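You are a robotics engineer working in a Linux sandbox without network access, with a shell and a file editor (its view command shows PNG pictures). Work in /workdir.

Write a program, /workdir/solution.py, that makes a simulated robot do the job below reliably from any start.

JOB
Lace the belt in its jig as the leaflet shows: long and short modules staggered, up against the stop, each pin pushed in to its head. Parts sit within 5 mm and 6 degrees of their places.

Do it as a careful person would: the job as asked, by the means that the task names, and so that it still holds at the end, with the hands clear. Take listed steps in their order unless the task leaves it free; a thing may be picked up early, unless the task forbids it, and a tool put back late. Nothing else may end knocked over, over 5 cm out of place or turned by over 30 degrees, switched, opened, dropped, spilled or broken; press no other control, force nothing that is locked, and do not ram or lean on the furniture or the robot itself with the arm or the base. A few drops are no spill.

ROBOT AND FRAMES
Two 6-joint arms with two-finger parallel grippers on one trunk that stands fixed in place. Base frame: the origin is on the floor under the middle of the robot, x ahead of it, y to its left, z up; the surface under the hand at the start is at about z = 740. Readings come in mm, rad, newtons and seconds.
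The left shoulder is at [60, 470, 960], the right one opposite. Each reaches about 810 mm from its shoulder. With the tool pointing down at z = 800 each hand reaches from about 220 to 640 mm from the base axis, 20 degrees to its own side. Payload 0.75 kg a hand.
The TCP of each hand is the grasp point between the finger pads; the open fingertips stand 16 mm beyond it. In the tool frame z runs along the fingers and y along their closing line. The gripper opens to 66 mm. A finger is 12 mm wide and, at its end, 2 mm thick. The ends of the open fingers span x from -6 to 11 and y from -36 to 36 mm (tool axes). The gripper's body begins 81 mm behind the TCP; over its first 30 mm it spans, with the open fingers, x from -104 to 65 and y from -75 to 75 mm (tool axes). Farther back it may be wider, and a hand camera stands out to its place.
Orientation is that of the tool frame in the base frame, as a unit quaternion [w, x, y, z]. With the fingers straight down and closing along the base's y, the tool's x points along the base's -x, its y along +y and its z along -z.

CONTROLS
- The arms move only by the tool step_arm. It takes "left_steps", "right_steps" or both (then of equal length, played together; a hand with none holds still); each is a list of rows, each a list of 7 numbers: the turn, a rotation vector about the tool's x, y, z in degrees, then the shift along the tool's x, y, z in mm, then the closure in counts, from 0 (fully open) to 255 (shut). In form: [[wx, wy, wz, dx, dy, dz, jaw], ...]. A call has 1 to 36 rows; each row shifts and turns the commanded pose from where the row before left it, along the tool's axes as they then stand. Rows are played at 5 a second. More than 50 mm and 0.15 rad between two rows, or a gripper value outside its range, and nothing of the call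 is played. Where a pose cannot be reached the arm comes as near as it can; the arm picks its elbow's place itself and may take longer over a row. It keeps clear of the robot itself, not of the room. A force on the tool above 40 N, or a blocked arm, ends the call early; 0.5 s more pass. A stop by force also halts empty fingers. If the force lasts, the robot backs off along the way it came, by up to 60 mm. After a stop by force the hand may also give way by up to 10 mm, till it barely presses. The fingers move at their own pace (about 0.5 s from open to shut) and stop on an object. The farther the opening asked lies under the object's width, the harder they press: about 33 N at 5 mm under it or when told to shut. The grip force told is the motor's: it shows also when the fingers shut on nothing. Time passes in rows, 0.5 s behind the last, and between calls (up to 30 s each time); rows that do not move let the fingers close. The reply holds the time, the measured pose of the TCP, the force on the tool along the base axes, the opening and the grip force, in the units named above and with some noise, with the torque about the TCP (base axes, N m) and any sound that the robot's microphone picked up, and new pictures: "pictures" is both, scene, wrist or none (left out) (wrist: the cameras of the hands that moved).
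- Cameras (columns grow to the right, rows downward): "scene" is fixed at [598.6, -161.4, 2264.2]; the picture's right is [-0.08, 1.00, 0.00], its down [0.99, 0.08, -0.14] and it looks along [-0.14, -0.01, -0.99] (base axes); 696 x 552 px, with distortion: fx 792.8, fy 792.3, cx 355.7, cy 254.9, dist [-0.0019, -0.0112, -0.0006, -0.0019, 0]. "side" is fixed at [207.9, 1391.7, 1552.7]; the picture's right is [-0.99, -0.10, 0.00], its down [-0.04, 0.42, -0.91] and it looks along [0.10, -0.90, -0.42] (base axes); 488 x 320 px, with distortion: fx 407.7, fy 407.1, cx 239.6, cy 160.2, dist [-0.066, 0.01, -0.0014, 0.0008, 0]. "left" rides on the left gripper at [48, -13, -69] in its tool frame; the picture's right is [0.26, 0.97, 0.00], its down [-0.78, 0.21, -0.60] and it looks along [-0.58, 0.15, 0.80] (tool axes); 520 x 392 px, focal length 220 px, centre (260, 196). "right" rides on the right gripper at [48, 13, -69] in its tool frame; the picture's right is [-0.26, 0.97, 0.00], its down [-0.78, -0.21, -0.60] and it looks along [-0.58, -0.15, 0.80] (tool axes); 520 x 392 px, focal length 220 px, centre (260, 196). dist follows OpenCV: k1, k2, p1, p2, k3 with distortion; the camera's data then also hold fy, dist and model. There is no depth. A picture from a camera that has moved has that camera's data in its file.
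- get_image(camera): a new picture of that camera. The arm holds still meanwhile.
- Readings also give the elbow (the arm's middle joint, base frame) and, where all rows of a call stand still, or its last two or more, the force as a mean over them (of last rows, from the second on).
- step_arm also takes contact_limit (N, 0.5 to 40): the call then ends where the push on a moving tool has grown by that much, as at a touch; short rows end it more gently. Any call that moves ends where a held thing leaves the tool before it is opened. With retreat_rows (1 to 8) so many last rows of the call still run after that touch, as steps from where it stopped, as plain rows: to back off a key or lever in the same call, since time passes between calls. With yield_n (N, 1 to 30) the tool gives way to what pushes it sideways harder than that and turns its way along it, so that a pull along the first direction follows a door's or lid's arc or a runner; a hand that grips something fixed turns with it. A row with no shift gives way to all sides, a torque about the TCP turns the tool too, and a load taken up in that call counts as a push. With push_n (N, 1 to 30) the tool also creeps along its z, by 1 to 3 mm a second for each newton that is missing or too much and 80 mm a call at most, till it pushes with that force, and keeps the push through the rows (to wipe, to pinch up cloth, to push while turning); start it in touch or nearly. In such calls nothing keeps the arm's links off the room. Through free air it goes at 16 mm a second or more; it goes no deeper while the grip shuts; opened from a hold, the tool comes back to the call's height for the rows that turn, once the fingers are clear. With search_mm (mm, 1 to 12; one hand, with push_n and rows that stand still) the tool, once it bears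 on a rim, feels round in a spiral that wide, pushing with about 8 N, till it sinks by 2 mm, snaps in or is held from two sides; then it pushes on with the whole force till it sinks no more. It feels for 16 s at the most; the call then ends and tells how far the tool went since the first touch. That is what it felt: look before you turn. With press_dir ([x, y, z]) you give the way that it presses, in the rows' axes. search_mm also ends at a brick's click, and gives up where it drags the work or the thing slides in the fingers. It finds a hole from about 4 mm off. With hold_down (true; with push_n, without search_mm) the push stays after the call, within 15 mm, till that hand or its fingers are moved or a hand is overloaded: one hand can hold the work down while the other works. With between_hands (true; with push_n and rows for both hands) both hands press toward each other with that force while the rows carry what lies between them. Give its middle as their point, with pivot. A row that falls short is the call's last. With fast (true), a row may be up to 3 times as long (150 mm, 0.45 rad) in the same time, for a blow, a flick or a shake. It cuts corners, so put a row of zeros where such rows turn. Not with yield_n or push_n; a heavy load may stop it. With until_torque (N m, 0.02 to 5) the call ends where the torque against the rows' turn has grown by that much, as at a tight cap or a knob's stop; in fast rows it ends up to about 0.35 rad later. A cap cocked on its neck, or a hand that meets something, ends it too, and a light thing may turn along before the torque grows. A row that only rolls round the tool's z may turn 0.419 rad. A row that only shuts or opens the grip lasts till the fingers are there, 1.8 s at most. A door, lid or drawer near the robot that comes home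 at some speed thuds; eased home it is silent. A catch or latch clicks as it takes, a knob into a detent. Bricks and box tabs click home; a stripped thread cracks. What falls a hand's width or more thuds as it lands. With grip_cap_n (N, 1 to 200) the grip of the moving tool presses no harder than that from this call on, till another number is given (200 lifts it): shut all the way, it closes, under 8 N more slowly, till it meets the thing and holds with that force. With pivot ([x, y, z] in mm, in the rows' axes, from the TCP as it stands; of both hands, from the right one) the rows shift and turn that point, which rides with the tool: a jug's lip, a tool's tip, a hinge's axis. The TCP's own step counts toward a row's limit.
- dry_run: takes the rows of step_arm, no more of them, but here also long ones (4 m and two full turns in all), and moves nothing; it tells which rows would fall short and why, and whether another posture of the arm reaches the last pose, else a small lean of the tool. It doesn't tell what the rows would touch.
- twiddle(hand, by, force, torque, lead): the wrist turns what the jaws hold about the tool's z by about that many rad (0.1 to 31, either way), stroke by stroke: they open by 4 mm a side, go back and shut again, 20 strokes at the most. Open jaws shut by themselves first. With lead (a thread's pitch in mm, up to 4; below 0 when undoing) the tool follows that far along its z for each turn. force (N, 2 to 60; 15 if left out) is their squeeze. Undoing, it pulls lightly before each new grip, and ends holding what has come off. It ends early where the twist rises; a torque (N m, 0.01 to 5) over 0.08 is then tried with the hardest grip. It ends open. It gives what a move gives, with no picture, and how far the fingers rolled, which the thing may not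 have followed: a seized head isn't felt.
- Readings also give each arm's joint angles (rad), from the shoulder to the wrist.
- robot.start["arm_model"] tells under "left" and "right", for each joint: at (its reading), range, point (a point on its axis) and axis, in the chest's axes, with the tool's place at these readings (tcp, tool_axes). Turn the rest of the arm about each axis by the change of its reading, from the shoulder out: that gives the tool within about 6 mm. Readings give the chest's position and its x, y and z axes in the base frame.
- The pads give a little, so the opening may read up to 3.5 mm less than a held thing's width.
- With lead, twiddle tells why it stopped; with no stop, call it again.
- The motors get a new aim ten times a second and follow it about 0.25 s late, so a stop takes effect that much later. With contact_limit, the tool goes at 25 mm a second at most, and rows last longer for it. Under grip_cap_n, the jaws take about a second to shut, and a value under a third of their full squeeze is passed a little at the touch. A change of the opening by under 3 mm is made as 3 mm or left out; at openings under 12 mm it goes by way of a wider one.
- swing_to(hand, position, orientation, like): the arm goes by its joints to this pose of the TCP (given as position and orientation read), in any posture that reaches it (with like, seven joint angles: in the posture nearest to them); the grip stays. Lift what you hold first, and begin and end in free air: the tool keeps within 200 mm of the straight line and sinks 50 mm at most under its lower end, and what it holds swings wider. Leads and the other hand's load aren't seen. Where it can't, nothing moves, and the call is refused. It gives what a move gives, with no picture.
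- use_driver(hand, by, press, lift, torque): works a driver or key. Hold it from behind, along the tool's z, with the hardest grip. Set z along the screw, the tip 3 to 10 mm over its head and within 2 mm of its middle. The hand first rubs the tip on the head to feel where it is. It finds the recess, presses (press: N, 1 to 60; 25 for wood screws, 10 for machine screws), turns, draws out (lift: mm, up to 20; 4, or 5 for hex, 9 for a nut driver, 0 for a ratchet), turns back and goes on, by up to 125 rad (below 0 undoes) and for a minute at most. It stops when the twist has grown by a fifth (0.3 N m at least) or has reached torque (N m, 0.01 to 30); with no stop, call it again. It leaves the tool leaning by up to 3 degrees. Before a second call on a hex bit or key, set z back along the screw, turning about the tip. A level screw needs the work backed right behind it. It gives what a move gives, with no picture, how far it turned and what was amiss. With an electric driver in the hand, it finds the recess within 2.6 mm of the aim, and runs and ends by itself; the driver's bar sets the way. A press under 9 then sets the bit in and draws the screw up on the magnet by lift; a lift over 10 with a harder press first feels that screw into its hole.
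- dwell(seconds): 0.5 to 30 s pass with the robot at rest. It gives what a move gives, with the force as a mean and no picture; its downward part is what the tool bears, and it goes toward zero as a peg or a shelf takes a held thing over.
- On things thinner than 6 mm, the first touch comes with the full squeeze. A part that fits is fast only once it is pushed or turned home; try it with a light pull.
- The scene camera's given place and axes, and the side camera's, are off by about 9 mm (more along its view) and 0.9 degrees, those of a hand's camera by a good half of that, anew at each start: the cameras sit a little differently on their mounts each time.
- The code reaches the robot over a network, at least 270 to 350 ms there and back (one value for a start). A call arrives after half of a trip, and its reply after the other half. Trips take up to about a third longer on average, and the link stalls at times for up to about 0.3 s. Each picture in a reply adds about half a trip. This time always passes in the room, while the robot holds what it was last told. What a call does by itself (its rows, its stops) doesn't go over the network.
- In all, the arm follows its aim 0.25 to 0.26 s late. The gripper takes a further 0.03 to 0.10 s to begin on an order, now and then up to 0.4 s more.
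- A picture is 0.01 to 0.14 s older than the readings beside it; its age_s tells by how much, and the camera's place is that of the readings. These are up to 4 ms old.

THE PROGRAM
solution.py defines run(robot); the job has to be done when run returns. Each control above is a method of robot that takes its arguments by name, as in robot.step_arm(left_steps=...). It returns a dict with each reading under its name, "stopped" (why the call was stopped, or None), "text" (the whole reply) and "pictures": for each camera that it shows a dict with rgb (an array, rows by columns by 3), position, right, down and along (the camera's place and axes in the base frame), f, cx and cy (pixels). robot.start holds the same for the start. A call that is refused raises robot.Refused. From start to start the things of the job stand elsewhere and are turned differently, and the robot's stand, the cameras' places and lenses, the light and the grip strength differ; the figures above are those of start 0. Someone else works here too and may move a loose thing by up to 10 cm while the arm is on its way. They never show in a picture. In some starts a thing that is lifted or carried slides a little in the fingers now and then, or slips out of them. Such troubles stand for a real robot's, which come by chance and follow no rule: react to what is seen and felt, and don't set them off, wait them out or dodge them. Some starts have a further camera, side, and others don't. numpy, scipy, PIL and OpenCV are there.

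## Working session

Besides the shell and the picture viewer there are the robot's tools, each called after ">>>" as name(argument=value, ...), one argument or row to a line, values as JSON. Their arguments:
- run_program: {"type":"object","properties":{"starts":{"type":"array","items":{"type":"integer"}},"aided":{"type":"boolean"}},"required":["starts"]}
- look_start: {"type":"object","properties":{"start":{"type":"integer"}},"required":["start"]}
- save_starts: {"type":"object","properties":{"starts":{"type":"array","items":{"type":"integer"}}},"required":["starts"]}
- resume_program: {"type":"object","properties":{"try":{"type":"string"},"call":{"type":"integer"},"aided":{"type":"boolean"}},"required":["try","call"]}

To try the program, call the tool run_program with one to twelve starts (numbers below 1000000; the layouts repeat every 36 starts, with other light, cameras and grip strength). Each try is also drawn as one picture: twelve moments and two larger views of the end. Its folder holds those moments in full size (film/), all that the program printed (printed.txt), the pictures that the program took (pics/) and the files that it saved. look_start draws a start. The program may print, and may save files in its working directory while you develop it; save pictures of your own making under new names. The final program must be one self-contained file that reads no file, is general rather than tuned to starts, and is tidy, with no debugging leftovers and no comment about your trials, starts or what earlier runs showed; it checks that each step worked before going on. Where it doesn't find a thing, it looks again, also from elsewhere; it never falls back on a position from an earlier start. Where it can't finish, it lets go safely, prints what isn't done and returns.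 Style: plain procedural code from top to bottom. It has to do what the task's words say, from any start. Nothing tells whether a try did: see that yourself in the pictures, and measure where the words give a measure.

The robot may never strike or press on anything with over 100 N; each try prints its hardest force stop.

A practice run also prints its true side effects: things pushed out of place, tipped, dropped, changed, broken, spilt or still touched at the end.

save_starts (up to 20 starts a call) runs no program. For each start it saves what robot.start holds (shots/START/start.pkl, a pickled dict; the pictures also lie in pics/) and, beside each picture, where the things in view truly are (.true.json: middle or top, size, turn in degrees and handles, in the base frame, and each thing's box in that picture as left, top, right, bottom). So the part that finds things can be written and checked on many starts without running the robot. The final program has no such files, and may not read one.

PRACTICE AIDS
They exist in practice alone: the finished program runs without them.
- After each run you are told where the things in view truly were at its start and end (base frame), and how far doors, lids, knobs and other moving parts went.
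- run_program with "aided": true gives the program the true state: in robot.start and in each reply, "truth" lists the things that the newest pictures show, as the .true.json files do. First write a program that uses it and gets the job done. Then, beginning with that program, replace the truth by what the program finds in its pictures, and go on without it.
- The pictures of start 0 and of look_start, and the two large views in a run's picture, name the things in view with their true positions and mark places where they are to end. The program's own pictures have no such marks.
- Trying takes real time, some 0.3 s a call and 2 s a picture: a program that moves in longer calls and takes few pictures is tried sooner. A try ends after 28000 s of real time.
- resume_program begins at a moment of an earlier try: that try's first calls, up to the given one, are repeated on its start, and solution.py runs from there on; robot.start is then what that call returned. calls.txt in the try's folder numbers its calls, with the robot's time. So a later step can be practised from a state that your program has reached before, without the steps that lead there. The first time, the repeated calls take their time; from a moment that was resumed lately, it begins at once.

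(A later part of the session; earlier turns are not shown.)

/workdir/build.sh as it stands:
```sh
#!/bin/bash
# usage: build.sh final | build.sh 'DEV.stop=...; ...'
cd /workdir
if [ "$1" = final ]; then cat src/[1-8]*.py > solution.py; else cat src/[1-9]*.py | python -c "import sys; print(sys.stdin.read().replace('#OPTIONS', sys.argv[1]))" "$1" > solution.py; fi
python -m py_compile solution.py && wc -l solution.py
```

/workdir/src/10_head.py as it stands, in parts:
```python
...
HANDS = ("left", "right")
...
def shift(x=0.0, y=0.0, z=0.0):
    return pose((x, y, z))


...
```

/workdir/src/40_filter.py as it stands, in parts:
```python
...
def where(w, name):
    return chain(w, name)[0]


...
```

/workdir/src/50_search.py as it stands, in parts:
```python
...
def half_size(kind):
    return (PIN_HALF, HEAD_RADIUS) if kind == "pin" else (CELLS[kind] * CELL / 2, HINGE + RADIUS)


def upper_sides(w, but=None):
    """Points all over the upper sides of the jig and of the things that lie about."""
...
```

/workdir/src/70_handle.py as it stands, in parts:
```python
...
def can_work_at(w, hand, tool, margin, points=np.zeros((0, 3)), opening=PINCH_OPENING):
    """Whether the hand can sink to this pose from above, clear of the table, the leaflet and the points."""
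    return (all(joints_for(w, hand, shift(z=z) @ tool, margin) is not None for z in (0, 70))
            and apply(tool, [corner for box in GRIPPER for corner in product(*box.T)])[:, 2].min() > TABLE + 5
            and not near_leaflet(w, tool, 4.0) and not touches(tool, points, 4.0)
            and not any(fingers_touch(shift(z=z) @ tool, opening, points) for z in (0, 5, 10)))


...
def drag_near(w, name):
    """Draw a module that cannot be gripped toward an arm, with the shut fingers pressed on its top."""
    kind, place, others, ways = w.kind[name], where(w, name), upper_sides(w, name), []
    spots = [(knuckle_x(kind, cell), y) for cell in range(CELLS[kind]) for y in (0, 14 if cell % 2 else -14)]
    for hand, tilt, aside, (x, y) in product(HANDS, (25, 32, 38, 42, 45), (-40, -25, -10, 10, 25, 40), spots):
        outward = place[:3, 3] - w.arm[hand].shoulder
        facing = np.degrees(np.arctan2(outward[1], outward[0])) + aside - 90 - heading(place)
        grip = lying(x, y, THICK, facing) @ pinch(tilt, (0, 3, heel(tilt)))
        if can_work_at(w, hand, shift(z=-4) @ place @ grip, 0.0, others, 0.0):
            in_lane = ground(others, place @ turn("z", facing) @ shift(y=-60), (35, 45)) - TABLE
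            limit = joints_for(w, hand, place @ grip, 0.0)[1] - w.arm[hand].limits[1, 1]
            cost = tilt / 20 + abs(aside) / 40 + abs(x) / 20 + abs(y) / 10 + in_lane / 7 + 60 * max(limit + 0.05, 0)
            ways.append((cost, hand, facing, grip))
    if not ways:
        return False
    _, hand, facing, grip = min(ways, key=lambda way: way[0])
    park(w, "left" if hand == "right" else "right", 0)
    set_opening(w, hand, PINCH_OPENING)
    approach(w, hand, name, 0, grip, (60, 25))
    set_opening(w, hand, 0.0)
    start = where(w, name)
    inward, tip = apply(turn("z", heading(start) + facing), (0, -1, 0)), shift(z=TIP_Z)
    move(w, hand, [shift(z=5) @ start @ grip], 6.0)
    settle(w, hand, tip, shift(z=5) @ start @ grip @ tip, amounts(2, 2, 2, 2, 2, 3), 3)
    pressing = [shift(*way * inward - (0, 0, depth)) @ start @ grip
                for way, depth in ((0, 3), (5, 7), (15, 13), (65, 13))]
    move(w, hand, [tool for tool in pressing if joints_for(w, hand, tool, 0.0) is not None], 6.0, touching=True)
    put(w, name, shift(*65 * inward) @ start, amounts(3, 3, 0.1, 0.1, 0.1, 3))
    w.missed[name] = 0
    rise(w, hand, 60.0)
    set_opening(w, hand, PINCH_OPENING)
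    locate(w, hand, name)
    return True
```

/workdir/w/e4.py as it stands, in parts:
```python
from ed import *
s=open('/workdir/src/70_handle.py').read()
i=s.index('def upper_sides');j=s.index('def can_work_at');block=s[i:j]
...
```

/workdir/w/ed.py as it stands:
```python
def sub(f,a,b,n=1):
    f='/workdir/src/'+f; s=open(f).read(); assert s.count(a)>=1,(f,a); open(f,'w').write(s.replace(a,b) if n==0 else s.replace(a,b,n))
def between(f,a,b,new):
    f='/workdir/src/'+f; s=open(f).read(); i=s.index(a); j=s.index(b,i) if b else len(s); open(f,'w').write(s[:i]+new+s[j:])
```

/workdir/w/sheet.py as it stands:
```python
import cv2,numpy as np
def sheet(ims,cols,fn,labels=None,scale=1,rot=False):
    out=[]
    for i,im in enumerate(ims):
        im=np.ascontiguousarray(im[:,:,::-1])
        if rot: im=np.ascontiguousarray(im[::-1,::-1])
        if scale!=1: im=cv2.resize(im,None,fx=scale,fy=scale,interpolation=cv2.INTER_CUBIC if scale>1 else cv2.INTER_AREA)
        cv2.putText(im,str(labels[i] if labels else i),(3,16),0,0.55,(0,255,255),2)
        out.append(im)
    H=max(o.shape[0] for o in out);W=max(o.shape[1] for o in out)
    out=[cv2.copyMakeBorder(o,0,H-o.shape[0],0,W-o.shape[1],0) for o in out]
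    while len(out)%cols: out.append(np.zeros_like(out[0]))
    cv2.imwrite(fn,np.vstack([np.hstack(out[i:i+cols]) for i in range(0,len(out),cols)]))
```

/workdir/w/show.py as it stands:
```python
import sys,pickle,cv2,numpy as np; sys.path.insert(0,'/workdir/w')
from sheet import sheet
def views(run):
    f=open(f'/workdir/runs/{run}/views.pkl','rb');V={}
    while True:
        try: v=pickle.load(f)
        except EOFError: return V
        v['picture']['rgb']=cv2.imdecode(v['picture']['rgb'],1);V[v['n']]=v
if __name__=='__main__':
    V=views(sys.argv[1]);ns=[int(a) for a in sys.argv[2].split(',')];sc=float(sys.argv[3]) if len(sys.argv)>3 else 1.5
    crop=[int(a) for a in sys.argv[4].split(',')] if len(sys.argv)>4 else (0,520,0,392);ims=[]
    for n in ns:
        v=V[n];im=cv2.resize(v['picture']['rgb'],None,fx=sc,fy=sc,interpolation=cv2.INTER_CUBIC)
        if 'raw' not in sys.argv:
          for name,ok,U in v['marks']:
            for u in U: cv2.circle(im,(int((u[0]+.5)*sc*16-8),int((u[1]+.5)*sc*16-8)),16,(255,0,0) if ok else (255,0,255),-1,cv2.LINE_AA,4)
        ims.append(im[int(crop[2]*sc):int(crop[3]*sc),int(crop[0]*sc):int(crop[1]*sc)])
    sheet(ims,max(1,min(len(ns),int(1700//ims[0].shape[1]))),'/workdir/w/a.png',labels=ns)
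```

>>> resume_program(
  try="029_start17",
  call=532,
  aided=true,
)

```text
start 17: the program ran to its end; ended at 1302 s after 19 calls; force stops 0; side effects: none; picture: runs/033_start17/film.png
truly, at the start (base frame, mm): long belt module middle [346.0, 143.0, 747.0], turned -112.0 degrees; short belt module middle [288.0, 44.0, 747.0], turned 82.0 degrees; long belt module middle [256.0, -89.0, 747.0], turned -105.0 degrees; short belt module middle [507.0, 238.0, 747.0], turned 168.0 degrees; hinge pin middle [409.0, -669.0, 759.0], turned -68.0 degrees; long belt module middle [384.0, 2.0, 747.0], turned -91.0 degrees; short belt module middle [375.0, -113.0, 747.0], turned -79.0 degrees; hinge pin middle [445.0, -654.0, 759.0], turned -68.0 degrees; long belt module middle [505.0, 110.0, 747.0], turned -86.0 degrees; short belt module middle [457.0, 15.0, 747.0], turned -86.0 degrees; hinge pin middle [480.0, -639.0, 759.0], turned -68.0 degrees; long belt module middle [479.0, -87.0, 747.0], turned 88.0 degrees; short belt module middle [607.0, -109.0, 747.0], turned 19.0 degrees; hinge pin middle [515.0, -625.0, 759.0], turned -68.0 degrees
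truly, at the end (base frame, mm): long belt module middle [391.0, -299.0, 765.0], turned -90.0 degrees; short belt module middle [467.0, -224.0, 765.0], turned -90.0 degrees; long belt module middle [504.0, -249.0, 765.0], turned 90.0 degrees; short belt module middle [392.0, -224.0, 765.0], turned 90.0 degrees; hinge pin middle [408.0, -668.0, 759.0], turned -67.0 degrees; long belt module middle [429.0, -249.0, 765.0], turned -90.0 degrees; short belt module middle [504.0, -324.0, 765.0], turned 90.0 degrees; long belt module middle [354.0, -249.0, 765.0], turned -90.0 degrees; short belt module middle [429.0, -324.0, 765.0], turned -90.0 degrees; hinge pin middle [448.0, -277.0, 764.0], turned -90.0 degrees; long belt module middle [466.0, -299.0, 765.0], turned 90.0 degrees; short belt module middle [698.0, -87.0, 747.0], turned 22.0 degrees; hinge pin middle [485.0, -277.0, 764.0], turned -90.0 degrees; belt leaflet middle [766.0, -366.0, 873.0], turned -87.0 degrees
NOTES
  c532 drag short 1 [703.4 -94.6 740. ]
  c544 tip in module [ 18.9   0.9  15. ] goal z 751.0 at [703.4 -94.6] F [-1.2, -2.0, 2.8]
  c546 tip in module [ 22.3   0.9  14.8] goal z 747.0 at [703.1 -94.2] F [-1.5, -2.1, 3.6]
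  c548 tip in module [ 31.5   2.    9. ] goal z 741.0 at [701.1 -94.3] F [-3.9, -2.4, 1.7]
  c551 tip in module [ 81.6 -12.7   5.2] goal z 741.0 at [701.1 -94.3] F [2.9, 4.0, -1.2]
  5
OUTS {}
END calls 551 pics 140 real 26s cpu 4s laid 9 laced 3 zero [ 11.4  -0.9   2.3 -64.7  -9.5 -54.1] [ 20.6  28.2 -48.4 -62.6  18.1 -28. ]
```

```bash
cd /workdir; python w/show.py 033_start17 137,138,139,140 2 170,380,70,260
```

```text
(no output)
```

View /workdir/w/a.png

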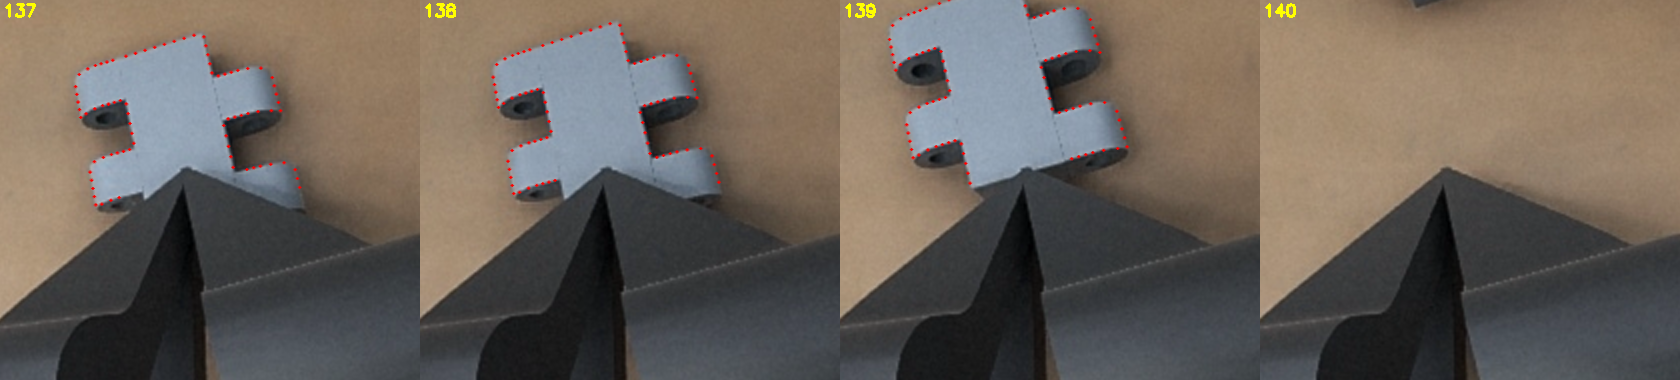

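```bash
cd /workdir/w; python - <<'E'
from ed import *
between('70_handle.py','''    kind, place, others, ways = w.kind[name], where(w, name), upper_sides(w, name), []''','''        outward = place''','''    reach, place, others, ways = half_size(w.kind[name])[0] - 13, where(w, name), upper_sides(w, name), []
    for hand, tilt, aside, x, y in product(HANDS, (25, 32, 38, 42, 45), (-40, -25, -14, -7, 7, 14, 25, 40),
                                           (-reach, 0, reach), (-6, 0, 6)):
''')
sub('70_handle.py','can_work_at(w, hand, shift(z=-4) @ place @ grip, 0.0, others, 0.0)','can_work_at(w, hand, shift(z=-2) @ place @ grip, 0.0, others, 0.0)')
sub('70_handle.py','((0, 3), (5, 7), (15, 13), (65, 13))','((0, 2), (3, 6), (9, 11), (65, 11))')
E
cd ..; python w/t46.py | tail -2; ./build.sh 'DEV.resume="/workdir/w/s.pkl";DEV.most=800;DEV.shown=8'
```

```text
short [745, 740, 745, 745, 745, 745] 0.08815765380859375
long [755, 740, 755, 765, 770, 770] 0.06873703002929688
1964 solution.py
```

>>> resume_program(
  try="029_start17",
  call=532,
  aided=true,
)

```text
start 17: the program ran to its end; ended at 1622 s after 94 calls; force stops 0; side effects: none; picture: runs/034_start17/film.png
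truly, at the start (base frame, mm): long belt module middle [346.0, 143.0, 747.0], turned -112.0 degrees; short belt module middle [288.0, 44.0, 747.0], turned 82.0 degrees; long belt module middle [256.0, -89.0, 747.0], turned -105.0 degrees; short belt module middle [507.0, 238.0, 747.0], turned 168.0 degrees; hinge pin middle [409.0, -669.0, 759.0], turned -68.0 degrees; long belt module middle [384.0, 2.0, 747.0], turned -91.0 degrees; short belt module middle [375.0, -113.0, 747.0], turned -79.0 degrees; hinge pin middle [445.0, -654.0, 759.0], turned -68.0 degrees; long belt module middle [505.0, 110.0, 747.0], turned -86.0 degrees; short belt module middle [457.0, 15.0, 747.0], turned -86.0 degrees; hinge pin middle [480.0, -639.0, 759.0], turned -68.0 degrees; long belt module middle [479.0, -87.0, 747.0], turned 88.0 degrees; short belt module middle [607.0, -109.0, 747.0], turned 19.0 degrees; hinge pin middle [515.0, -625.0, 759.0], turned -68.0 degrees
truly, at the end (base frame, mm): long belt module middle [391.0, -299.0, 765.0], turned -90.0 degrees; short belt module middle [467.0, -224.0, 765.0], turned -90.0 degrees; long belt module middle [504.0, -249.0, 765.0], turned 90.0 degrees; short belt module middle [392.0, -224.0, 765.0], turned 90.0 degrees; hinge pin middle [408.0, -668.0, 759.0], turned -67.0 degrees; long belt module middle [429.0, -249.0, 765.0], turned -90.0 degrees; short belt module middle [504.0, -324.0, 765.0], turned 90.0 degrees; long belt module middle [354.0, -249.0, 765.0], turned -90.0 degrees; short belt module middle [429.0, -324.0, 765.0], turned -90.0 degrees; long belt module middle [466.0, -299.0, 765.0], turned 90.0 degrees; short belt module middle [705.0, -85.0, 747.0], turned 22.0 degrees; hinge pin middle [485.0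, -277.0, 764.0], turned -90.0 degrees; belt leaflet middle [766.0, -366.0, 873.0], turned -87.0 degrees
NOTES
  c532 drag short 1 [703.4 -94.6 740. ]
  c547 dragged True [706.3 -93.2 740. ] -159
  c547 drag short 1 [706.3 -93.2 740. ]
  c547 dragged False [706.3 -93.2 740. ] -159
  c547 MISHAP no short module was found within reach
  c551 drag short 1 [701.7 -97.5 740. ]
  c566 dragged True [708.7 -92.4 740. ] -159
  c566 drag short 1 [708.7 -92.4 740. ]
  31
OUTS {}
END calls 626 pics 148 real 173s cpu 55s laid 9 laced 3 zero [ 11.3  -0.8   1.7 -64.8  -9.1 -54.4] [ 20.5  28.  -48.1 -62.6  17.9 -27.8]
```

```bash
cd /workdir && ls && wc -l src/*.py && cat build.sh && cat src/10_head.py
```

```text
__pycache__
build.sh
pics
runs
shots
solution.py
src
start0
w
  118 src/10_head.py
  117 src/20_find.py
  181 src/30_edges.py
  270 src/40_filter.py
  197 src/50_search.py
  186 src/60_move.py
  230 src/70_handle.py
  452 src/80_job.py
  212 src/90_dev.py
 1963 total
#!/bin/bash
# usage: build.sh final | build.sh 'DEV.stop=...; ...'
cd /workdir
if [ "$1" = final ]; then cat src/[1-8]*.py > solution.py; else cat src/[1-9]*.py | python -c "import sys; print(sys.stdin.read().replace('#OPTIONS', sys.argv[1]))" "$1" > solution.py; fi
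python -m py_compile solution.py && wc -l solution.py
"""Lace a modular belt in its jig: five staggered rows against the stop, joined by four pins.

A Kalman filter fed with edges from the hand cameras keeps the places of all parts together with
the errors of the arms and cameras. Modules are pinched by one knuckle and slid into the row
before; pins are threaded in from the open side and pushed home with the shut fingers.
Lengths are in mm; poses are 4x4 matrices in the base frame.
"""
from collections import Counter
from itertools import product
from types import SimpleNamespace

import cv2
import numpy as np
from numpy.linalg import inv, norm
from scipy.ndimage import map_coordinates
from scipy.optimize import linprog
from scipy.spatial.transform import Rotation

TABLE = 740.0
BENCH = (150, 860, -960, 540)
HANDS = ("left", "right")
JOINTS = [0, 1, 3, 4, 5, 6]
ARM_LENGTH, HAND_LENGTH, ELBOW_OFFSET, FULL_OPENING = 606.0, 200.0, 0.196, 66.0

# Module frame: x along the hinges, y toward the stop, origin under the middle.
CELLS = {"long": 8, "short": 4}
CELL, KNUCKLE, BODY, HINGE, RADIUS, BORE, THICK = 12.5, 11.5, 11.4, 19.0, 7.0, 3.3, 14.0
ROWS, PITCH, BELT_WIDTH = 5, 38.0, 150.0
# Jig frame: origin on the plate in the corner of rail and stop, x along the stop, y into the stop.
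JIG_WIDTH, JIG_LENGTH, JIG_HEIGHT, FENCE_WIDTH, FENCE_HEIGHT, BEVEL = 150.0, 263.5, 18.0, 12.0, 12.0, 0.25
# Pin frame: x from the point to the head, origin in the middle.
PIN_HALF, PIN_RADIUS, PIN_CONE, HEAD_RADIUS, HEAD_THICK, PIN_REST = 76.0, 3.0, 5.0, 5.0, 4.0, 18.8
# The fingers end at z = 16 of the tool frame; their tips span x = -3.1 to 6.7.
TIP_Z, TIP_BACK, TIP_FRONT = 16.0, -3.1, 6.7
# Boxes in the tool frame round the fingers' roots, their rail, the stalk behind, the camera and the wrist.
GRIPPER = np.array([((-40, -70, -81), (16, 70, -46)), ((-42, -78, -125), (40, 78, -81)),
                    ((-104, -25, -125), (0, 25, -81)), ((0, -35, -125), (82, 35, -52)),
                    ((-55, -55, -260), (55, 55, -125))])
FINGERS = np.array([(-14, -36, -46), (12, 36, TIP_Z)])
# Shoulder, elbow, forearm and wrist of an arm that is drawn in.
FOLDED = np.array([-0.15, 2.2, 0.0, 1.1])
PINCH_OPENING, CARRY_HEIGHT, PIN_REACH, ATTEMPTS = 20.0, 46.0, 50.0, 10

# Per joint, in rad: the sag under the arm's weight and the dead band to either side of it (each with
# its growth per metre of reach), the scatter of where a move ends, and the error that changes with posture.
SAG = np.array([(0, -0.002, -0.010, 0, 0, 0), (0, -0.035, 0, 0, 0, 0)])
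DEAD_BAND = np.array([(0.0052, 0.0023, 0.0068, 0.002, 0.0013, 0.0042), (0, 0.0185, 0, 0, 0, 0)])
SCATTER = np.array([0.002, 0.0015, 0.0022, 0.003, 0.003, 0.0035])
BEND_SPREAD = np.array([0.002, 0.003, 0.003, 0.005, 0.005, 0.005])

COLOUR_MIX = {"module": (-0.4, 0, 1), "fence": (-1, 1, 0), "plate": (-1, 0, 1), "pin": (-1, 0, 1),
              "fingers": (-1, 0, 0)}
CHANNELS = tuple(COLOUR_MIX)
# By how many pixels things look larger than they are, the spread of that, and of its change along them.
GLOW = {"module": (0.25, 0.2, 0.0), "pin": (-0.2, 0.6, 0.4)}
# How far a held thing may shift between two looks (mm and degrees, tool axes): creeping, sliding, nearly lost.
SLIDES = {"module": [(0.3, 0.03, 0.3, 0.05, 0.5, 0.05), (2, 0.5, 2, 1.5, 5, 1.5), (6, 1, 6, 3, 15, 3)],
          "pin": [(0.25, 0.005, 0.25, 0.005, 0.6, 0.005), (2, 0.02, 2, 0.03, 5, 0.03), (6, 0.1, 6, 0.3, 15, 0.3)]}
EDGE_NOISE, GOOD_FIT, SURE_FIT = 0.35, 0.5, 0.8
TABLE_COLOUR = np.array([170.0, 130.0, 100.0], np.float32)


class Trouble(Exception):
    """A step did not work."""


# ---------------------------------------------------------------- poses

def pose(position=(0, 0, 0), rotation=np.eye(3)):
    matrix = np.eye(4)
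    matrix[:3, :3], matrix[:3, 3] = rotation, position
    return matrix


def shift(x=0.0, y=0.0, z=0.0):
    return pose((x, y, z))


def turn(axis, degrees):
    return pose(rotation=Rotation.from_euler(axis, degrees, degrees=True).as_matrix())


def from_twist(twist):
    return pose(twist[:3], cv2.Rodrigues(np.array(twist[3:], float))[0])


def to_twist(matrix):
    return np.r_[matrix[:3, 3], Rotation.from_matrix(matrix[:3, :3]).as_rotvec()]


def adjoint(matrix):
    """Carries twists from a frame into the frame in which it is given."""
    result = np.kron(np.eye(2), matrix[:3, :3])
    result[:3, 3:] = np.cross(matrix[:3, 3], matrix[:3, :3].T).T
    return result


def amounts(x, y, z, about_x, about_y, about_z):
    """A twist from three lengths and three angles in degrees."""
    return np.r_[x, y, z, np.radians([about_x, about_y, about_z])]


def apply(matrix, points):
    return np.asarray(points, float) @ matrix[:3, :3].T + matrix[:3, 3]


def heading(matrix):
    return np.degrees(np.arctan2(matrix[1, 0], matrix[0, 0]))


def lying(x, y, z, degrees):
    return shift(x, y, z) @ turn("z", degrees)


def wrap(degrees, period=360.0):
    return (degrees + period / 2) % period - period / 2
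```

```bash
cd /workdir && cat src/60_move.py src/70_handle.py
```

```text
# ---------------------------------------------------------------- moving

def joints_for(w, hand, tool, margin=0.03):
    """The readings at which the tool truly has this pose, or None if the arm cannot take it."""
    arm = w.arm[hand]
    joints = inverse(arm, tool)
    if joints is None:
        return None
    joints = joints - joint_errors(w, hand)
    inside = (joints > arm.limits[:, 0] + margin).all() and (joints < arm.limits[:, 1] - margin).all()
    return joints if inside and joints[2] > 0.38 + margin and joints[4] > 0.15 + margin else None


def touches(tool, points, margin, boxes=GRIPPER):
    """Whether any of the points comes within margin of the gripper's body."""
    local = apply(inv(tool), points)
    return any(((local > low - margin) & (local < high + margin)).all(1).any() for low, high in boxes)


def near_leaflet(w, tool, margin):
    return "jig" in w.kind and touches(inv(where(w, "jig")) @ tool, w.leaflet, margin, [*GRIPPER, FINGERS])


def fingers_touch(tool, opening, points):
    x, y, z = apply(inv(tool), points).T
    up, out = TIP_Z - z, np.abs(y) - opening / 2
    return ((up > -1) & (up < 70) & (out > -1) & (out < 3 + 0.42 * up)
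            & (x > TIP_BACK - 1.5 - 0.36 * up) & (x < TIP_FRONT + 1.5 + 0.2 * up)).any()


def slack(arm, joints):
    """How far the command has to lead these joints at rest, and the dead band to either side of that."""
    reach = np.array([1.0, norm(forward(arm, joints)[0][:2, 3] - arm.shoulder[:2]) / 1000])
    return reach @ SAG + arm.drift, reach @ DEAD_BAND


def play_rows(w, hand, commands):
    """Send joint commands as rows of step_arm, splitting those that would step too far."""
    arm, poses = w.arm[hand], [w.arm[hand].command]
    for joints in commands:
        origin = poses[-1]
        step = to_twist(inv(origin) @ forward(arm, joints)[0])
        parts = 1 + int(max(norm(step[:3]) / 46, norm(step[3:]) / 0.14))
        poses += [origin @ from_twist(step * part / parts) for part in range(1, parts + 1)]
    for first in range(0, len(poses) - 1, 36):
        batch = poses[first:first + 37]
        steps = [to_twist(inv(before) @ after) for before, after in zip(batch, batch[1:])]
        rows = [[*np.degrees(step[3:]).tolist(), *step[:3].tolist(), arm.jaw] for step in steps]
        reply = w.robot.step_arm(**{hand + "_steps": rows}, pictures="none")
        take_readings(w, reply)
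        arm.command = batch[-1]
        if reply["stopped"]:
            arm.command = forward(arm, arm.joints)[0]
            arm.drift, arm.drift_variance = np.zeros(6), SCATTER ** 2 + 0.003 ** 2
            raise Trouble(f"the {hand} arm was stopped ({reply['stopped']})")


def drive(w, hand, goals, speed=30.0, touching=False):
    """Go through joint readings, each joint led by its dead band, and leave the joints unstrained."""
    arm = w.arm[hand]
    start, commands = arm.joints, []
    for origin, goal in zip([start, *goals], goals):
        way = goal - origin
        length = max(norm(way[:3]) * 560, norm(way[3:5]) * 340, abs(way[3]) * 280 + abs(way[5]) * 280)
        shares = np.linspace(0, 1, int(length / speed) + 2)[1:]
        if goal is goals[-1] and length / len(shares) > 8:
            shares = np.r_[shares[:-1], 1 - np.array([0.4, 0.12]) / len(shares), 1]
        sense, (lead, band) = np.sign(way) * (np.abs(way) > 0.0004), slack(arm, goal)
        commands += [origin + share * way + lead + sense * band for share in shares]
    play_rows(w, hand, commands + [commands[-1]] * 2 + [goals[-1] + lead])
    arm.drift_variance = arm.drift_variance + 0.0004 ** 2 + (0.006 * norm(goals[-1] - start)) ** 2
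    if not touching:
        gain = np.abs(sense) * arm.drift_variance / (arm.drift_variance + SCATTER ** 2)
        arm.drift = np.clip(arm.drift + gain * np.clip(goals[-1] - arm.joints, -0.012, 0.012), -0.03, 0.03)
        arm.drift_variance = arm.drift_variance * (1 - gain)


def move(w, hand, tools, speed=30.0, touching=False):
    goals = [joints_for(w, hand, tool, 0.0) for tool in tools]
    if not goals or any(goal is None for goal in goals):
        raise Trouble(f"the {hand} arm cannot reach a pose on its way")
    drive(w, hand, goals, speed, touching)


def push_along(w, tools, way, most_lag):
    """Take the right hand through these poses one by one; False once it lags along the way by more than most_lag."""
    for tool in tools:
        move(w, "right", [tool], 4.0, touching=True)
        if (tool - where(w, "right"))[:3, 3] @ way > most_lag:
            return False
    return True


def rise(w, hand, by, speed=15.0):
    """Move a hand straight up or down, or by the shoulder alone where that cannot be done."""
    goal = joints_for(w, hand, shift(z=by) @ where(w, hand), -0.02)
    drive(w, hand, [w.arm[hand].joints - np.eye(6)[1] * by / 600 if goal is None else goal], speed, touching=True)


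def nudge(w, hand, point, target, tolerance):
    """One small move of a point that rides on the tool; the sticky joints take part only where it pays."""
    arm = w.arm[hand]
    tool, twists = forward(arm, arm.joints + joint_errors(w, hand))
    jac = adjoint(inv(tool @ point)) @ twists / tolerance[:, None]
    error = to_twist(inv(tool @ point) @ target) / tolerance
    options = []
    for big in product((False, True), repeat=3):
        use, step = np.r_[big, True, True, True], np.zeros(6)
        step[use] = np.linalg.solve(jac[:, use].T @ jac[:, use] + 100 * np.eye(use.sum()), jac[:, use].T @ error)
        options.append((norm(jac @ step - error) ** 2 + norm(jac * SCATTER * use) ** 2, step))
    drive(w, hand, [arm.joints + min(options, key=lambda option: option[0])[1]], 6.0)


def settle(w, hand, point, target, tolerance, tries=6):
    """Nudge until the point is within tolerance of the target; returns the worst share of the tolerance."""
    for remaining in range(tries, -1, -1):
        worst = np.abs(to_twist(inv(where(w, hand) @ point) @ target) / tolerance).max()
        if worst <= 1 or not remaining:
            return worst
        nudge(w, hand, point, target, tolerance)


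def raised(tool, height):
    return shift(z=max(height - tool[2, 3], 0.0)) @ tool


def lowest(w, hand, joints):
    """Height of the lowest of the fingertips and the corners of what they hold."""
    arm, points = w.arm[hand], [(0, 0, TIP_Z)]
    if arm.held:
        x, y = half_size(w.kind[arm.held])
        points += list(apply(w.value[arm.held], list(product((-x, x), (-y, y), (0,)))))
    return apply(forward(arm, joints + joint_errors(w, hand))[0], points)[:, 2].min()


def crossing(w, hand, start, end):
    """Joint readings on the way between two postures, lifted at the shoulder where the hand would dip."""
    floor, way = min(lowest(w, hand, start), lowest(w, hand, end)), []
    for joints in np.linspace(start, end, 2 + int(np.abs(end - start).max() / 0.4))[1:]:
        radius = norm(forward(w.arm[hand], joints)[0][:2, 3] - w.arm[hand].shoulder[:2])
        way.append(joints - np.eye(6)[1] * max(floor - lowest(w, hand, joints), 0) / radius)
    return way


def travel(w, hand, tool, height):
    """Rise to a height, cross over by the joints, drawn in where the leaflet is in the way, and sink to the pose."""
    arm, goal = w.arm[hand], joints_for(w, hand, tool, 0.0)
    if goal is None:
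        raise Trouble(f"the {hand} arm cannot reach a pose on its way")
    up, over = (joints_for(w, hand, raised(end, height), 0.0) for end in (where(w, hand), tool))
    up, over = arm.joints if up is None else up, goal if over is None else over
    for share in (0, 0.15, 0.3, 0.5, 0.75, 1):
        drawn_in = [joints + share * np.r_[0, FOLDED - joints[1:5], 0] for joints in (up, over)]
        path = np.linspace(*drawn_in, 16) + joint_errors(w, hand)
        if not any(near_leaflet(w, forward(arm, joints)[0], 22.0) for joints in path):
            break
    stops = [arm.joints, up, *drawn_in, over, goal]
    goals = [joints for a, b in zip(stops, stops[1:]) if norm(b - a) > 0.004 for joints in crossing(w, hand, a, b)]
    drive(w, hand, goals or [goal])


def set_opening(w, hand, opening):
    arm = w.arm[hand]
    arm.jaw = float(np.round(255 * (1 - opening / FULL_OPENING)))
    take_readings(w, w.robot.step_arm(**{hand + "_steps": [[0, 0, 0, 0, 0, 0, arm.jaw]] * 2}, pictures="none"))


def take_command(w, hand):
    """Make the commanded pose a known one again; the hand must be in free air."""
    arm = w.arm[hand]
    arm.drift, arm.drift_variance = np.zeros(6), SCATTER ** 2
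    arm.command = forward(arm, arm.joints + slack(arm, arm.joints)[0])[0]
    orientation = np.roll(Rotation.from_matrix(arm.command[:3, :3]).as_quat(), 1)
    take_readings(w, w.robot.swing_to(hand=hand, position=arm.command[:3, 3].tolist(), orientation=orientation.tolist(),
                                      like=np.insert(arm.joints, 2, 0.0).tolist()))


def park(w, hand, outward):
    """Put an arm aside, turned outward from straight ahead by so many degrees."""
    arm = w.arm[hand]
    azimuth = outward * np.sign(arm.shoulder[1])
    tool = lying(*arm.shoulder[:2], TABLE + 190, azimuth) @ shift(x=290) @ turn("y", 180)
    if norm(where(w, hand)[:2, 3] - tool[:2, 3]) > 40:
        travel(w, hand, tool, max(where(w, hand)[2, 3], TABLE + 130))


# ---------------------------------------------------------------- picking up and setting down

def pinch(tilt, tip):
    """The tool facing along y and leaning back by tilt, with the middle of its fingers' ends at tip."""
    facing = pose(rotation=[[0, 1, 0], [1, 0, 0], [0, 0, -1]])
    return shift(*tip) @ turn("x", tilt) @ facing @ shift(-(TIP_BACK + TIP_FRONT) / 2, 0, -TIP_Z)


def heel(tilt):
    """How far the rear corners of the leaning fingers' ends lie under their middles."""
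    return (TIP_FRONT - TIP_BACK) / 2 * np.sin(np.radians(tilt))


def skewed(grip, degrees):
    tip = shift(*apply(grip, (0, 0, TIP_Z)))
    return tip @ turn("z", degrees) @ inv(tip) @ grip


def knuckle_grip(kind, cell, tilt):
    """The tool, in a module's frame, with its fingers in the gaps beside one rear knuckle."""
    return pinch(tilt, (knuckle_x(kind, cell), -HINGE - 0.5, 3.0 + heel(tilt)))


def across_grip(x, tilt):
    """The tool, in a module's frame, with its fingers outside the ends of two opposite knuckles."""
    return shift(x=x) @ turn("z", -90) @ pinch(tilt, (0, 3.0 * (tilt > 15), 2.0 + heel(tilt)))


def pin_grip(tilt, depth=5.5):
    return shift(x=PIN_REACH - PIN_HALF) @ turn("z", 90) @ pinch(tilt, (0, 0, -depth))


def opening_for(kind, grip):
    return FULL_OPENING if kind in CELLS and abs(grip[1, 1]) > 0.7 else PINCH_OPENING


def can_work_at(w, hand, tool, margin, points=np.zeros((0, 3)), opening=PINCH_OPENING):
    """Whether the hand can sink to this pose from above, clear of the table, the leaflet and the points."""
    return (all(joints_for(w, hand, shift(z=z) @ tool, margin) is not None for z in (0, 70))
            and apply(tool, [corner for box in GRIPPER for corner in product(*box.T)])[:, 2].min() > TABLE + 5
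            and not near_leaflet(w, tool, 4.0) and not touches(tool, points, 4.0)
            and not any(fingers_touch(shift(z=z) @ tool, opening, points) for z in (0, 5, 10)))


def holding(w, hand):
    arm = w.arm[hand]
    return arm.held is not None and arm.opening > (6.5 if w.kind[arm.held] in CELLS else 2.0)


def check_load(w, hand):
    """Make sure by feel and by sight that the load is still there, and learn how it sits in the fingers."""
    if not holding(w, hand) or w.arm[hand].held not in look(w, hand).seen:
        raise Trouble(f"the {hand} hand has lost its load")


def locate(w, hand, name):
    """Measure a loose thing with a hand camera, or forget it if that does not show it; returns the view."""
    view = look(w, hand, name)
    if name not in view.seen:
        del w.kind[name]
        raise Trouble(f"{name} is not where it was")
    return view


def draw_out(w, hand):
    """If the hand holds a pin whose point sticks in the belt, draw it back along itself."""
    name = w.arm[hand].held
    if w.kind[name] == "pin":
        x, y, z = apply(inv(where(w, "jig")) @ where(w, name), (-PIN_HALF, 0, 0))
        if 0 < x < BELT_WIDTH + 3 and -PITCH * len(w.laid) / 2 < y < 0 < z < THICK:
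            move(w, hand, [where(w, name) @ shift(x=BELT_WIDTH + 10 - x) @ inv(w.value[name])], 6.0, touching=True)


def approach(w, hand, name, half, grip, heights):
    """Come down over a loose thing, looking at it from each height; returns its frame, turned by half."""
    planned = where(w, name) @ turn("z", half)
    loosen(w, name, amounts(1.5, 1.5, 0, 0, 0, 1.0))
    for height in heights:
        if height == heights[0]:
            travel(w, hand, shift(z=height) @ planned @ grip, TABLE + 90)
            take_command(w, hand)
        else:
            move(w, hand, [planned @ shift(z=height) @ grip], 15.0)
        locate(w, hand, name)
        change, planned = inv(planned), where(w, name) @ turn("z", half)
        if np.abs(to_twist(change @ planned) / amounts(12, 12, 9, 8, 8, 8)).max() > 1:
            raise Trouble(f"{name} lies otherwise than expected")
    return planned


def take(w, hand, name, half, grip, heights=(70, 35, 17)):
    """Pinch a loose thing, whose frame is first turned by half (0 or 180 degrees), and lift it."""
    kind, tip, tolerance = w.kind[name], shift(z=TIP_Z), amounts(1.6, 1.3, 1.6, 1.5, 2, 1.5)
    w.missed[name] += 1
    set_opening(w, hand, opening_for(kind, grip))
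    planned = approach(w, hand, name, half, grip, heights)
    settle(w, hand, tip, planned @ shift(z=heights[-1]) @ grip @ tip, tolerance, 4)
    move(w, hand, [planned @ grip], 8.0)
    if settle(w, hand, tip, planned @ grip @ tip, tolerance, 3) > 2:
        locate(w, hand, name)
        planned = where(w, name) @ turn("z", half)
        if settle(w, hand, tip, planned @ grip @ tip, amounts(3, 2.5, 5, 3, 4, 3), 2) > 1:
            raise Trouble(f"the fingers do not get down beside {name}")
    set_opening(w, hand, 0.0)
    skew = wrap(heading(grip @ turn("z", 90)), 90)
    between_pads = from_twist(to_twist(inv(where(w, hand)) @ planned @ grip) * (1, 0, 1, 0, 1, 0))
    in_hand = between_pads @ inv(skewed(grip, -skew))
    put(w, name, in_hand, np.zeros(6), hand)
    doubt = amounts(0.8, 0.7, 0.8, 1.5, 1.0, 1.5)
    if kind == "pin":
        wobble = 0.05 if apply(grip, (0, 0, TIP_Z))[2] < -5 else 0.4
        doubt = amounts(0.7, wobble, 0.7, wobble, 0.6, wobble)
    loosen(w, name, doubt * (1 + abs(skew) / 7), inv(in_hand) @ tip)
    w.arm[hand].held = name
    if holding(w, hand):
        draw_out(w, hand)
        move(w, hand, [shift(z=z) @ where(w, hand) for z in (12, CARRY_HEIGHT)], 12.0)
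    check_load(w, hand)
    w.missed[name] = 0


def release(w, hand, level):
    """Open the fingers on a module that rests at this level, lift them off it and look at it."""
    arm = w.arm[hand]
    name, place, arm.held = arm.held, where(w, arm.held), None
    put(w, name, lying(*place[:2, 3], level, heading(place)), amounts(1.0, 1.0, 0.1, 0.1, 0.1, 1.5))
    set_opening(w, hand, min(arm.opening + 9, FULL_OPENING))
    move(w, hand, [shift(z=z) @ where(w, hand) for z in (16, 40)], 10.0)
    locate(w, hand, name)


def let_go(w, hand):
    """Set down what a hand still holds and lift the hand clear; a module is then looked for under it."""
    arm = w.arm[hand]
    if holding(w, hand):
        draw_out(w, hand)
        kind = w.kind[arm.held]
        level = ground(upper_sides(w), where(w, arm.held), half_size(kind)) + 2 + HEAD_RADIUS * (kind == "pin")
        rise(w, hand, min(level - lowest(w, hand, arm.joints), 0.0), 10.0)
    if arm.held:
        name, place, arm.held = arm.held, where(w, arm.held), None
        level = TABLE + JIG_HEIGHT * over_plate(w, place)
        put(w, name, lying(*place[:2, 3], level, heading(place)), amounts(2, 2, 0.1, 0.1, 0.1, 2))
        if w.kind[name] == "pin":
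            del w.kind[name]
    if arm.jaw == 255:
        set_opening(w, hand, min(arm.opening + 9, FULL_OPENING))
    if where(w, hand)[2, 3] < TABLE + 80:
        rise(w, hand, TABLE + 90 - where(w, hand)[2, 3])


def free_spots(w, name, next_grip):
    """Clear places on the table where the right hand can take a module with next_grip, nearest first."""
    start, others, spots = where(w, name), upper_sides(w, name), []
    room = np.add(half_size(w.kind[name]), (12, 18))
    for x, y, angle in product(range(240, 561, 20), range(-200, 221, 20), range(-180, 0, 30)):
        halves = lying(x, y, TABLE, angle), lying(x, y, TABLE, angle + 180)
        if (not over_plate(w, halves[0], 90) and ground(others, halves[0], room) == TABLE
                and any(can_work_at(w, "right", spot @ next_grip, 0.2) for spot in halves)):
            spots += halves
    return sorted(spots, key=lambda spot: norm((spot - start)[:3, 3]) + abs(heading(inv(start) @ spot)) / 2)


def bring_near(w, name, next_grip):
    """Move a module to where the right hand can take it; False if no hand can get at it."""
    kind, place, points, ways = w.kind[name], where(w, name), upper_sides(w), []
    grips = [(abs(tilt - 10) / 20 + abs(knuckle_x(kind, cell)) / 20 + abs(skew) / 10,
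              skewed(knuckle_grip(kind, cell, tilt), skew))
             for cell, tilt, skew in product(range(0, CELLS[kind], 2), (0, 10, 20, 28, 35), (0, -10, 10, -20, 20))]
    grips += [(abs(tilt - 10) / 20 + 0.7 - x / 20 + abs(skew) / 10, skewed(across_grip(x, tilt), skew))
              for (x, skew), tilt in product(((0, 0), (0, 13), (-CELL, 0), (-CELL, -13)), (0, 10, 20, 28, 35))]
    for hand, half, (cost, grip) in product(HANDS, (0, 180), grips):
        tool = place @ turn("z", half) @ grip
        joints = joints_for(w, hand, tool, 0.02)
        if joints is not None:
            strain = max(0.8 - joints[2], 0.5 - joints[4], abs(joints[5]) - 2.7, 0) + 4 * max(joints[1] - 1.1, 0)
            ways.append((cost + 6 * strain + 3 * near_leaflet(w, tool, 15.0), hand, half, grip))
    spots = free_spots(w, name, next_grip)
    for _, hand, half, grip in sorted(ways, key=lambda way: way[0]):
        if can_work_at(w, hand, place @ turn("z", half) @ grip, 0.02, points, opening_for(kind, grip)):
            spot = next((spot for spot in spots if can_work_at(w, hand, spot @ turn("z", half) @ grip, 0.1)), None)
            if spot is not None:
                break
    else:
        return False
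    park(w, "left" if hand == "right" else "right", 0)
    take(w, hand, name, half, grip)
    spot = spot @ turn("z", half)
    travel(w, hand, shift(z=22) @ spot @ inv(w.value[name]), where(w, hand)[2, 3])
    check_load(w, hand)
    move(w, hand, [shift(z=0.5) @ spot @ inv(w.value[name])], 8.0, touching=True)
    release(w, hand, TABLE)
    return True


def drag_near(w, name):
    """Draw a module that cannot be gripped toward an arm, with the shut fingers pressed on its top."""
    reach, place, others, ways = half_size(w.kind[name])[0] - 13, where(w, name), upper_sides(w, name), []
    for hand, tilt, aside, x, y in product(HANDS, (25, 32, 38, 42, 45), (-40, -25, -14, -7, 7, 14, 25, 40),
                                           (-reach, 0, reach), (-6, 0, 6)):
        outward = place[:3, 3] - w.arm[hand].shoulder
        facing = np.degrees(np.arctan2(outward[1], outward[0])) + aside - 90 - heading(place)
        grip = lying(x, y, THICK, facing) @ pinch(tilt, (0, 3, heel(tilt)))
        if can_work_at(w, hand, shift(z=-2) @ place @ grip, 0.0, others, 0.0):
            in_lane = ground(others, place @ turn("z", facing) @ shift(y=-60), (35, 45)) - TABLE
            limit = joints_for(w, hand, place @ grip, 0.0)[1] - w.arm[hand].limits[1, 1]
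            cost = tilt / 20 + abs(aside) / 40 + abs(x) / 20 + abs(y) / 10 + in_lane / 7 + 60 * max(limit + 0.05, 0)
            ways.append((cost, hand, facing, grip))
    if not ways:
        return False
    _, hand, facing, grip = min(ways, key=lambda way: way[0])
    park(w, "left" if hand == "right" else "right", 0)
    set_opening(w, hand, PINCH_OPENING)
    approach(w, hand, name, 0, grip, (60, 25))
    set_opening(w, hand, 0.0)
    start = where(w, name)
    inward, tip = apply(turn("z", heading(start) + facing), (0, -1, 0)), shift(z=TIP_Z)
    move(w, hand, [shift(z=5) @ start @ grip], 6.0)
    settle(w, hand, tip, shift(z=5) @ start @ grip @ tip, amounts(2, 2, 2, 2, 2, 3), 3)
    pressing = [shift(*way * inward - (0, 0, depth)) @ start @ grip
                for way, depth in ((0, 2), (3, 6), (9, 11), (65, 11))]
    move(w, hand, [tool for tool in pressing if joints_for(w, hand, tool, 0.0) is not None], 6.0, touching=True)
    put(w, name, shift(*65 * inward) @ start, amounts(3, 3, 0.1, 0.1, 0.1, 3))
    w.missed[name] = 0
    rise(w, hand, 60.0)
    set_opening(w, hand, PINCH_OPENING)
    locate(w, hand, name)
    return True
```

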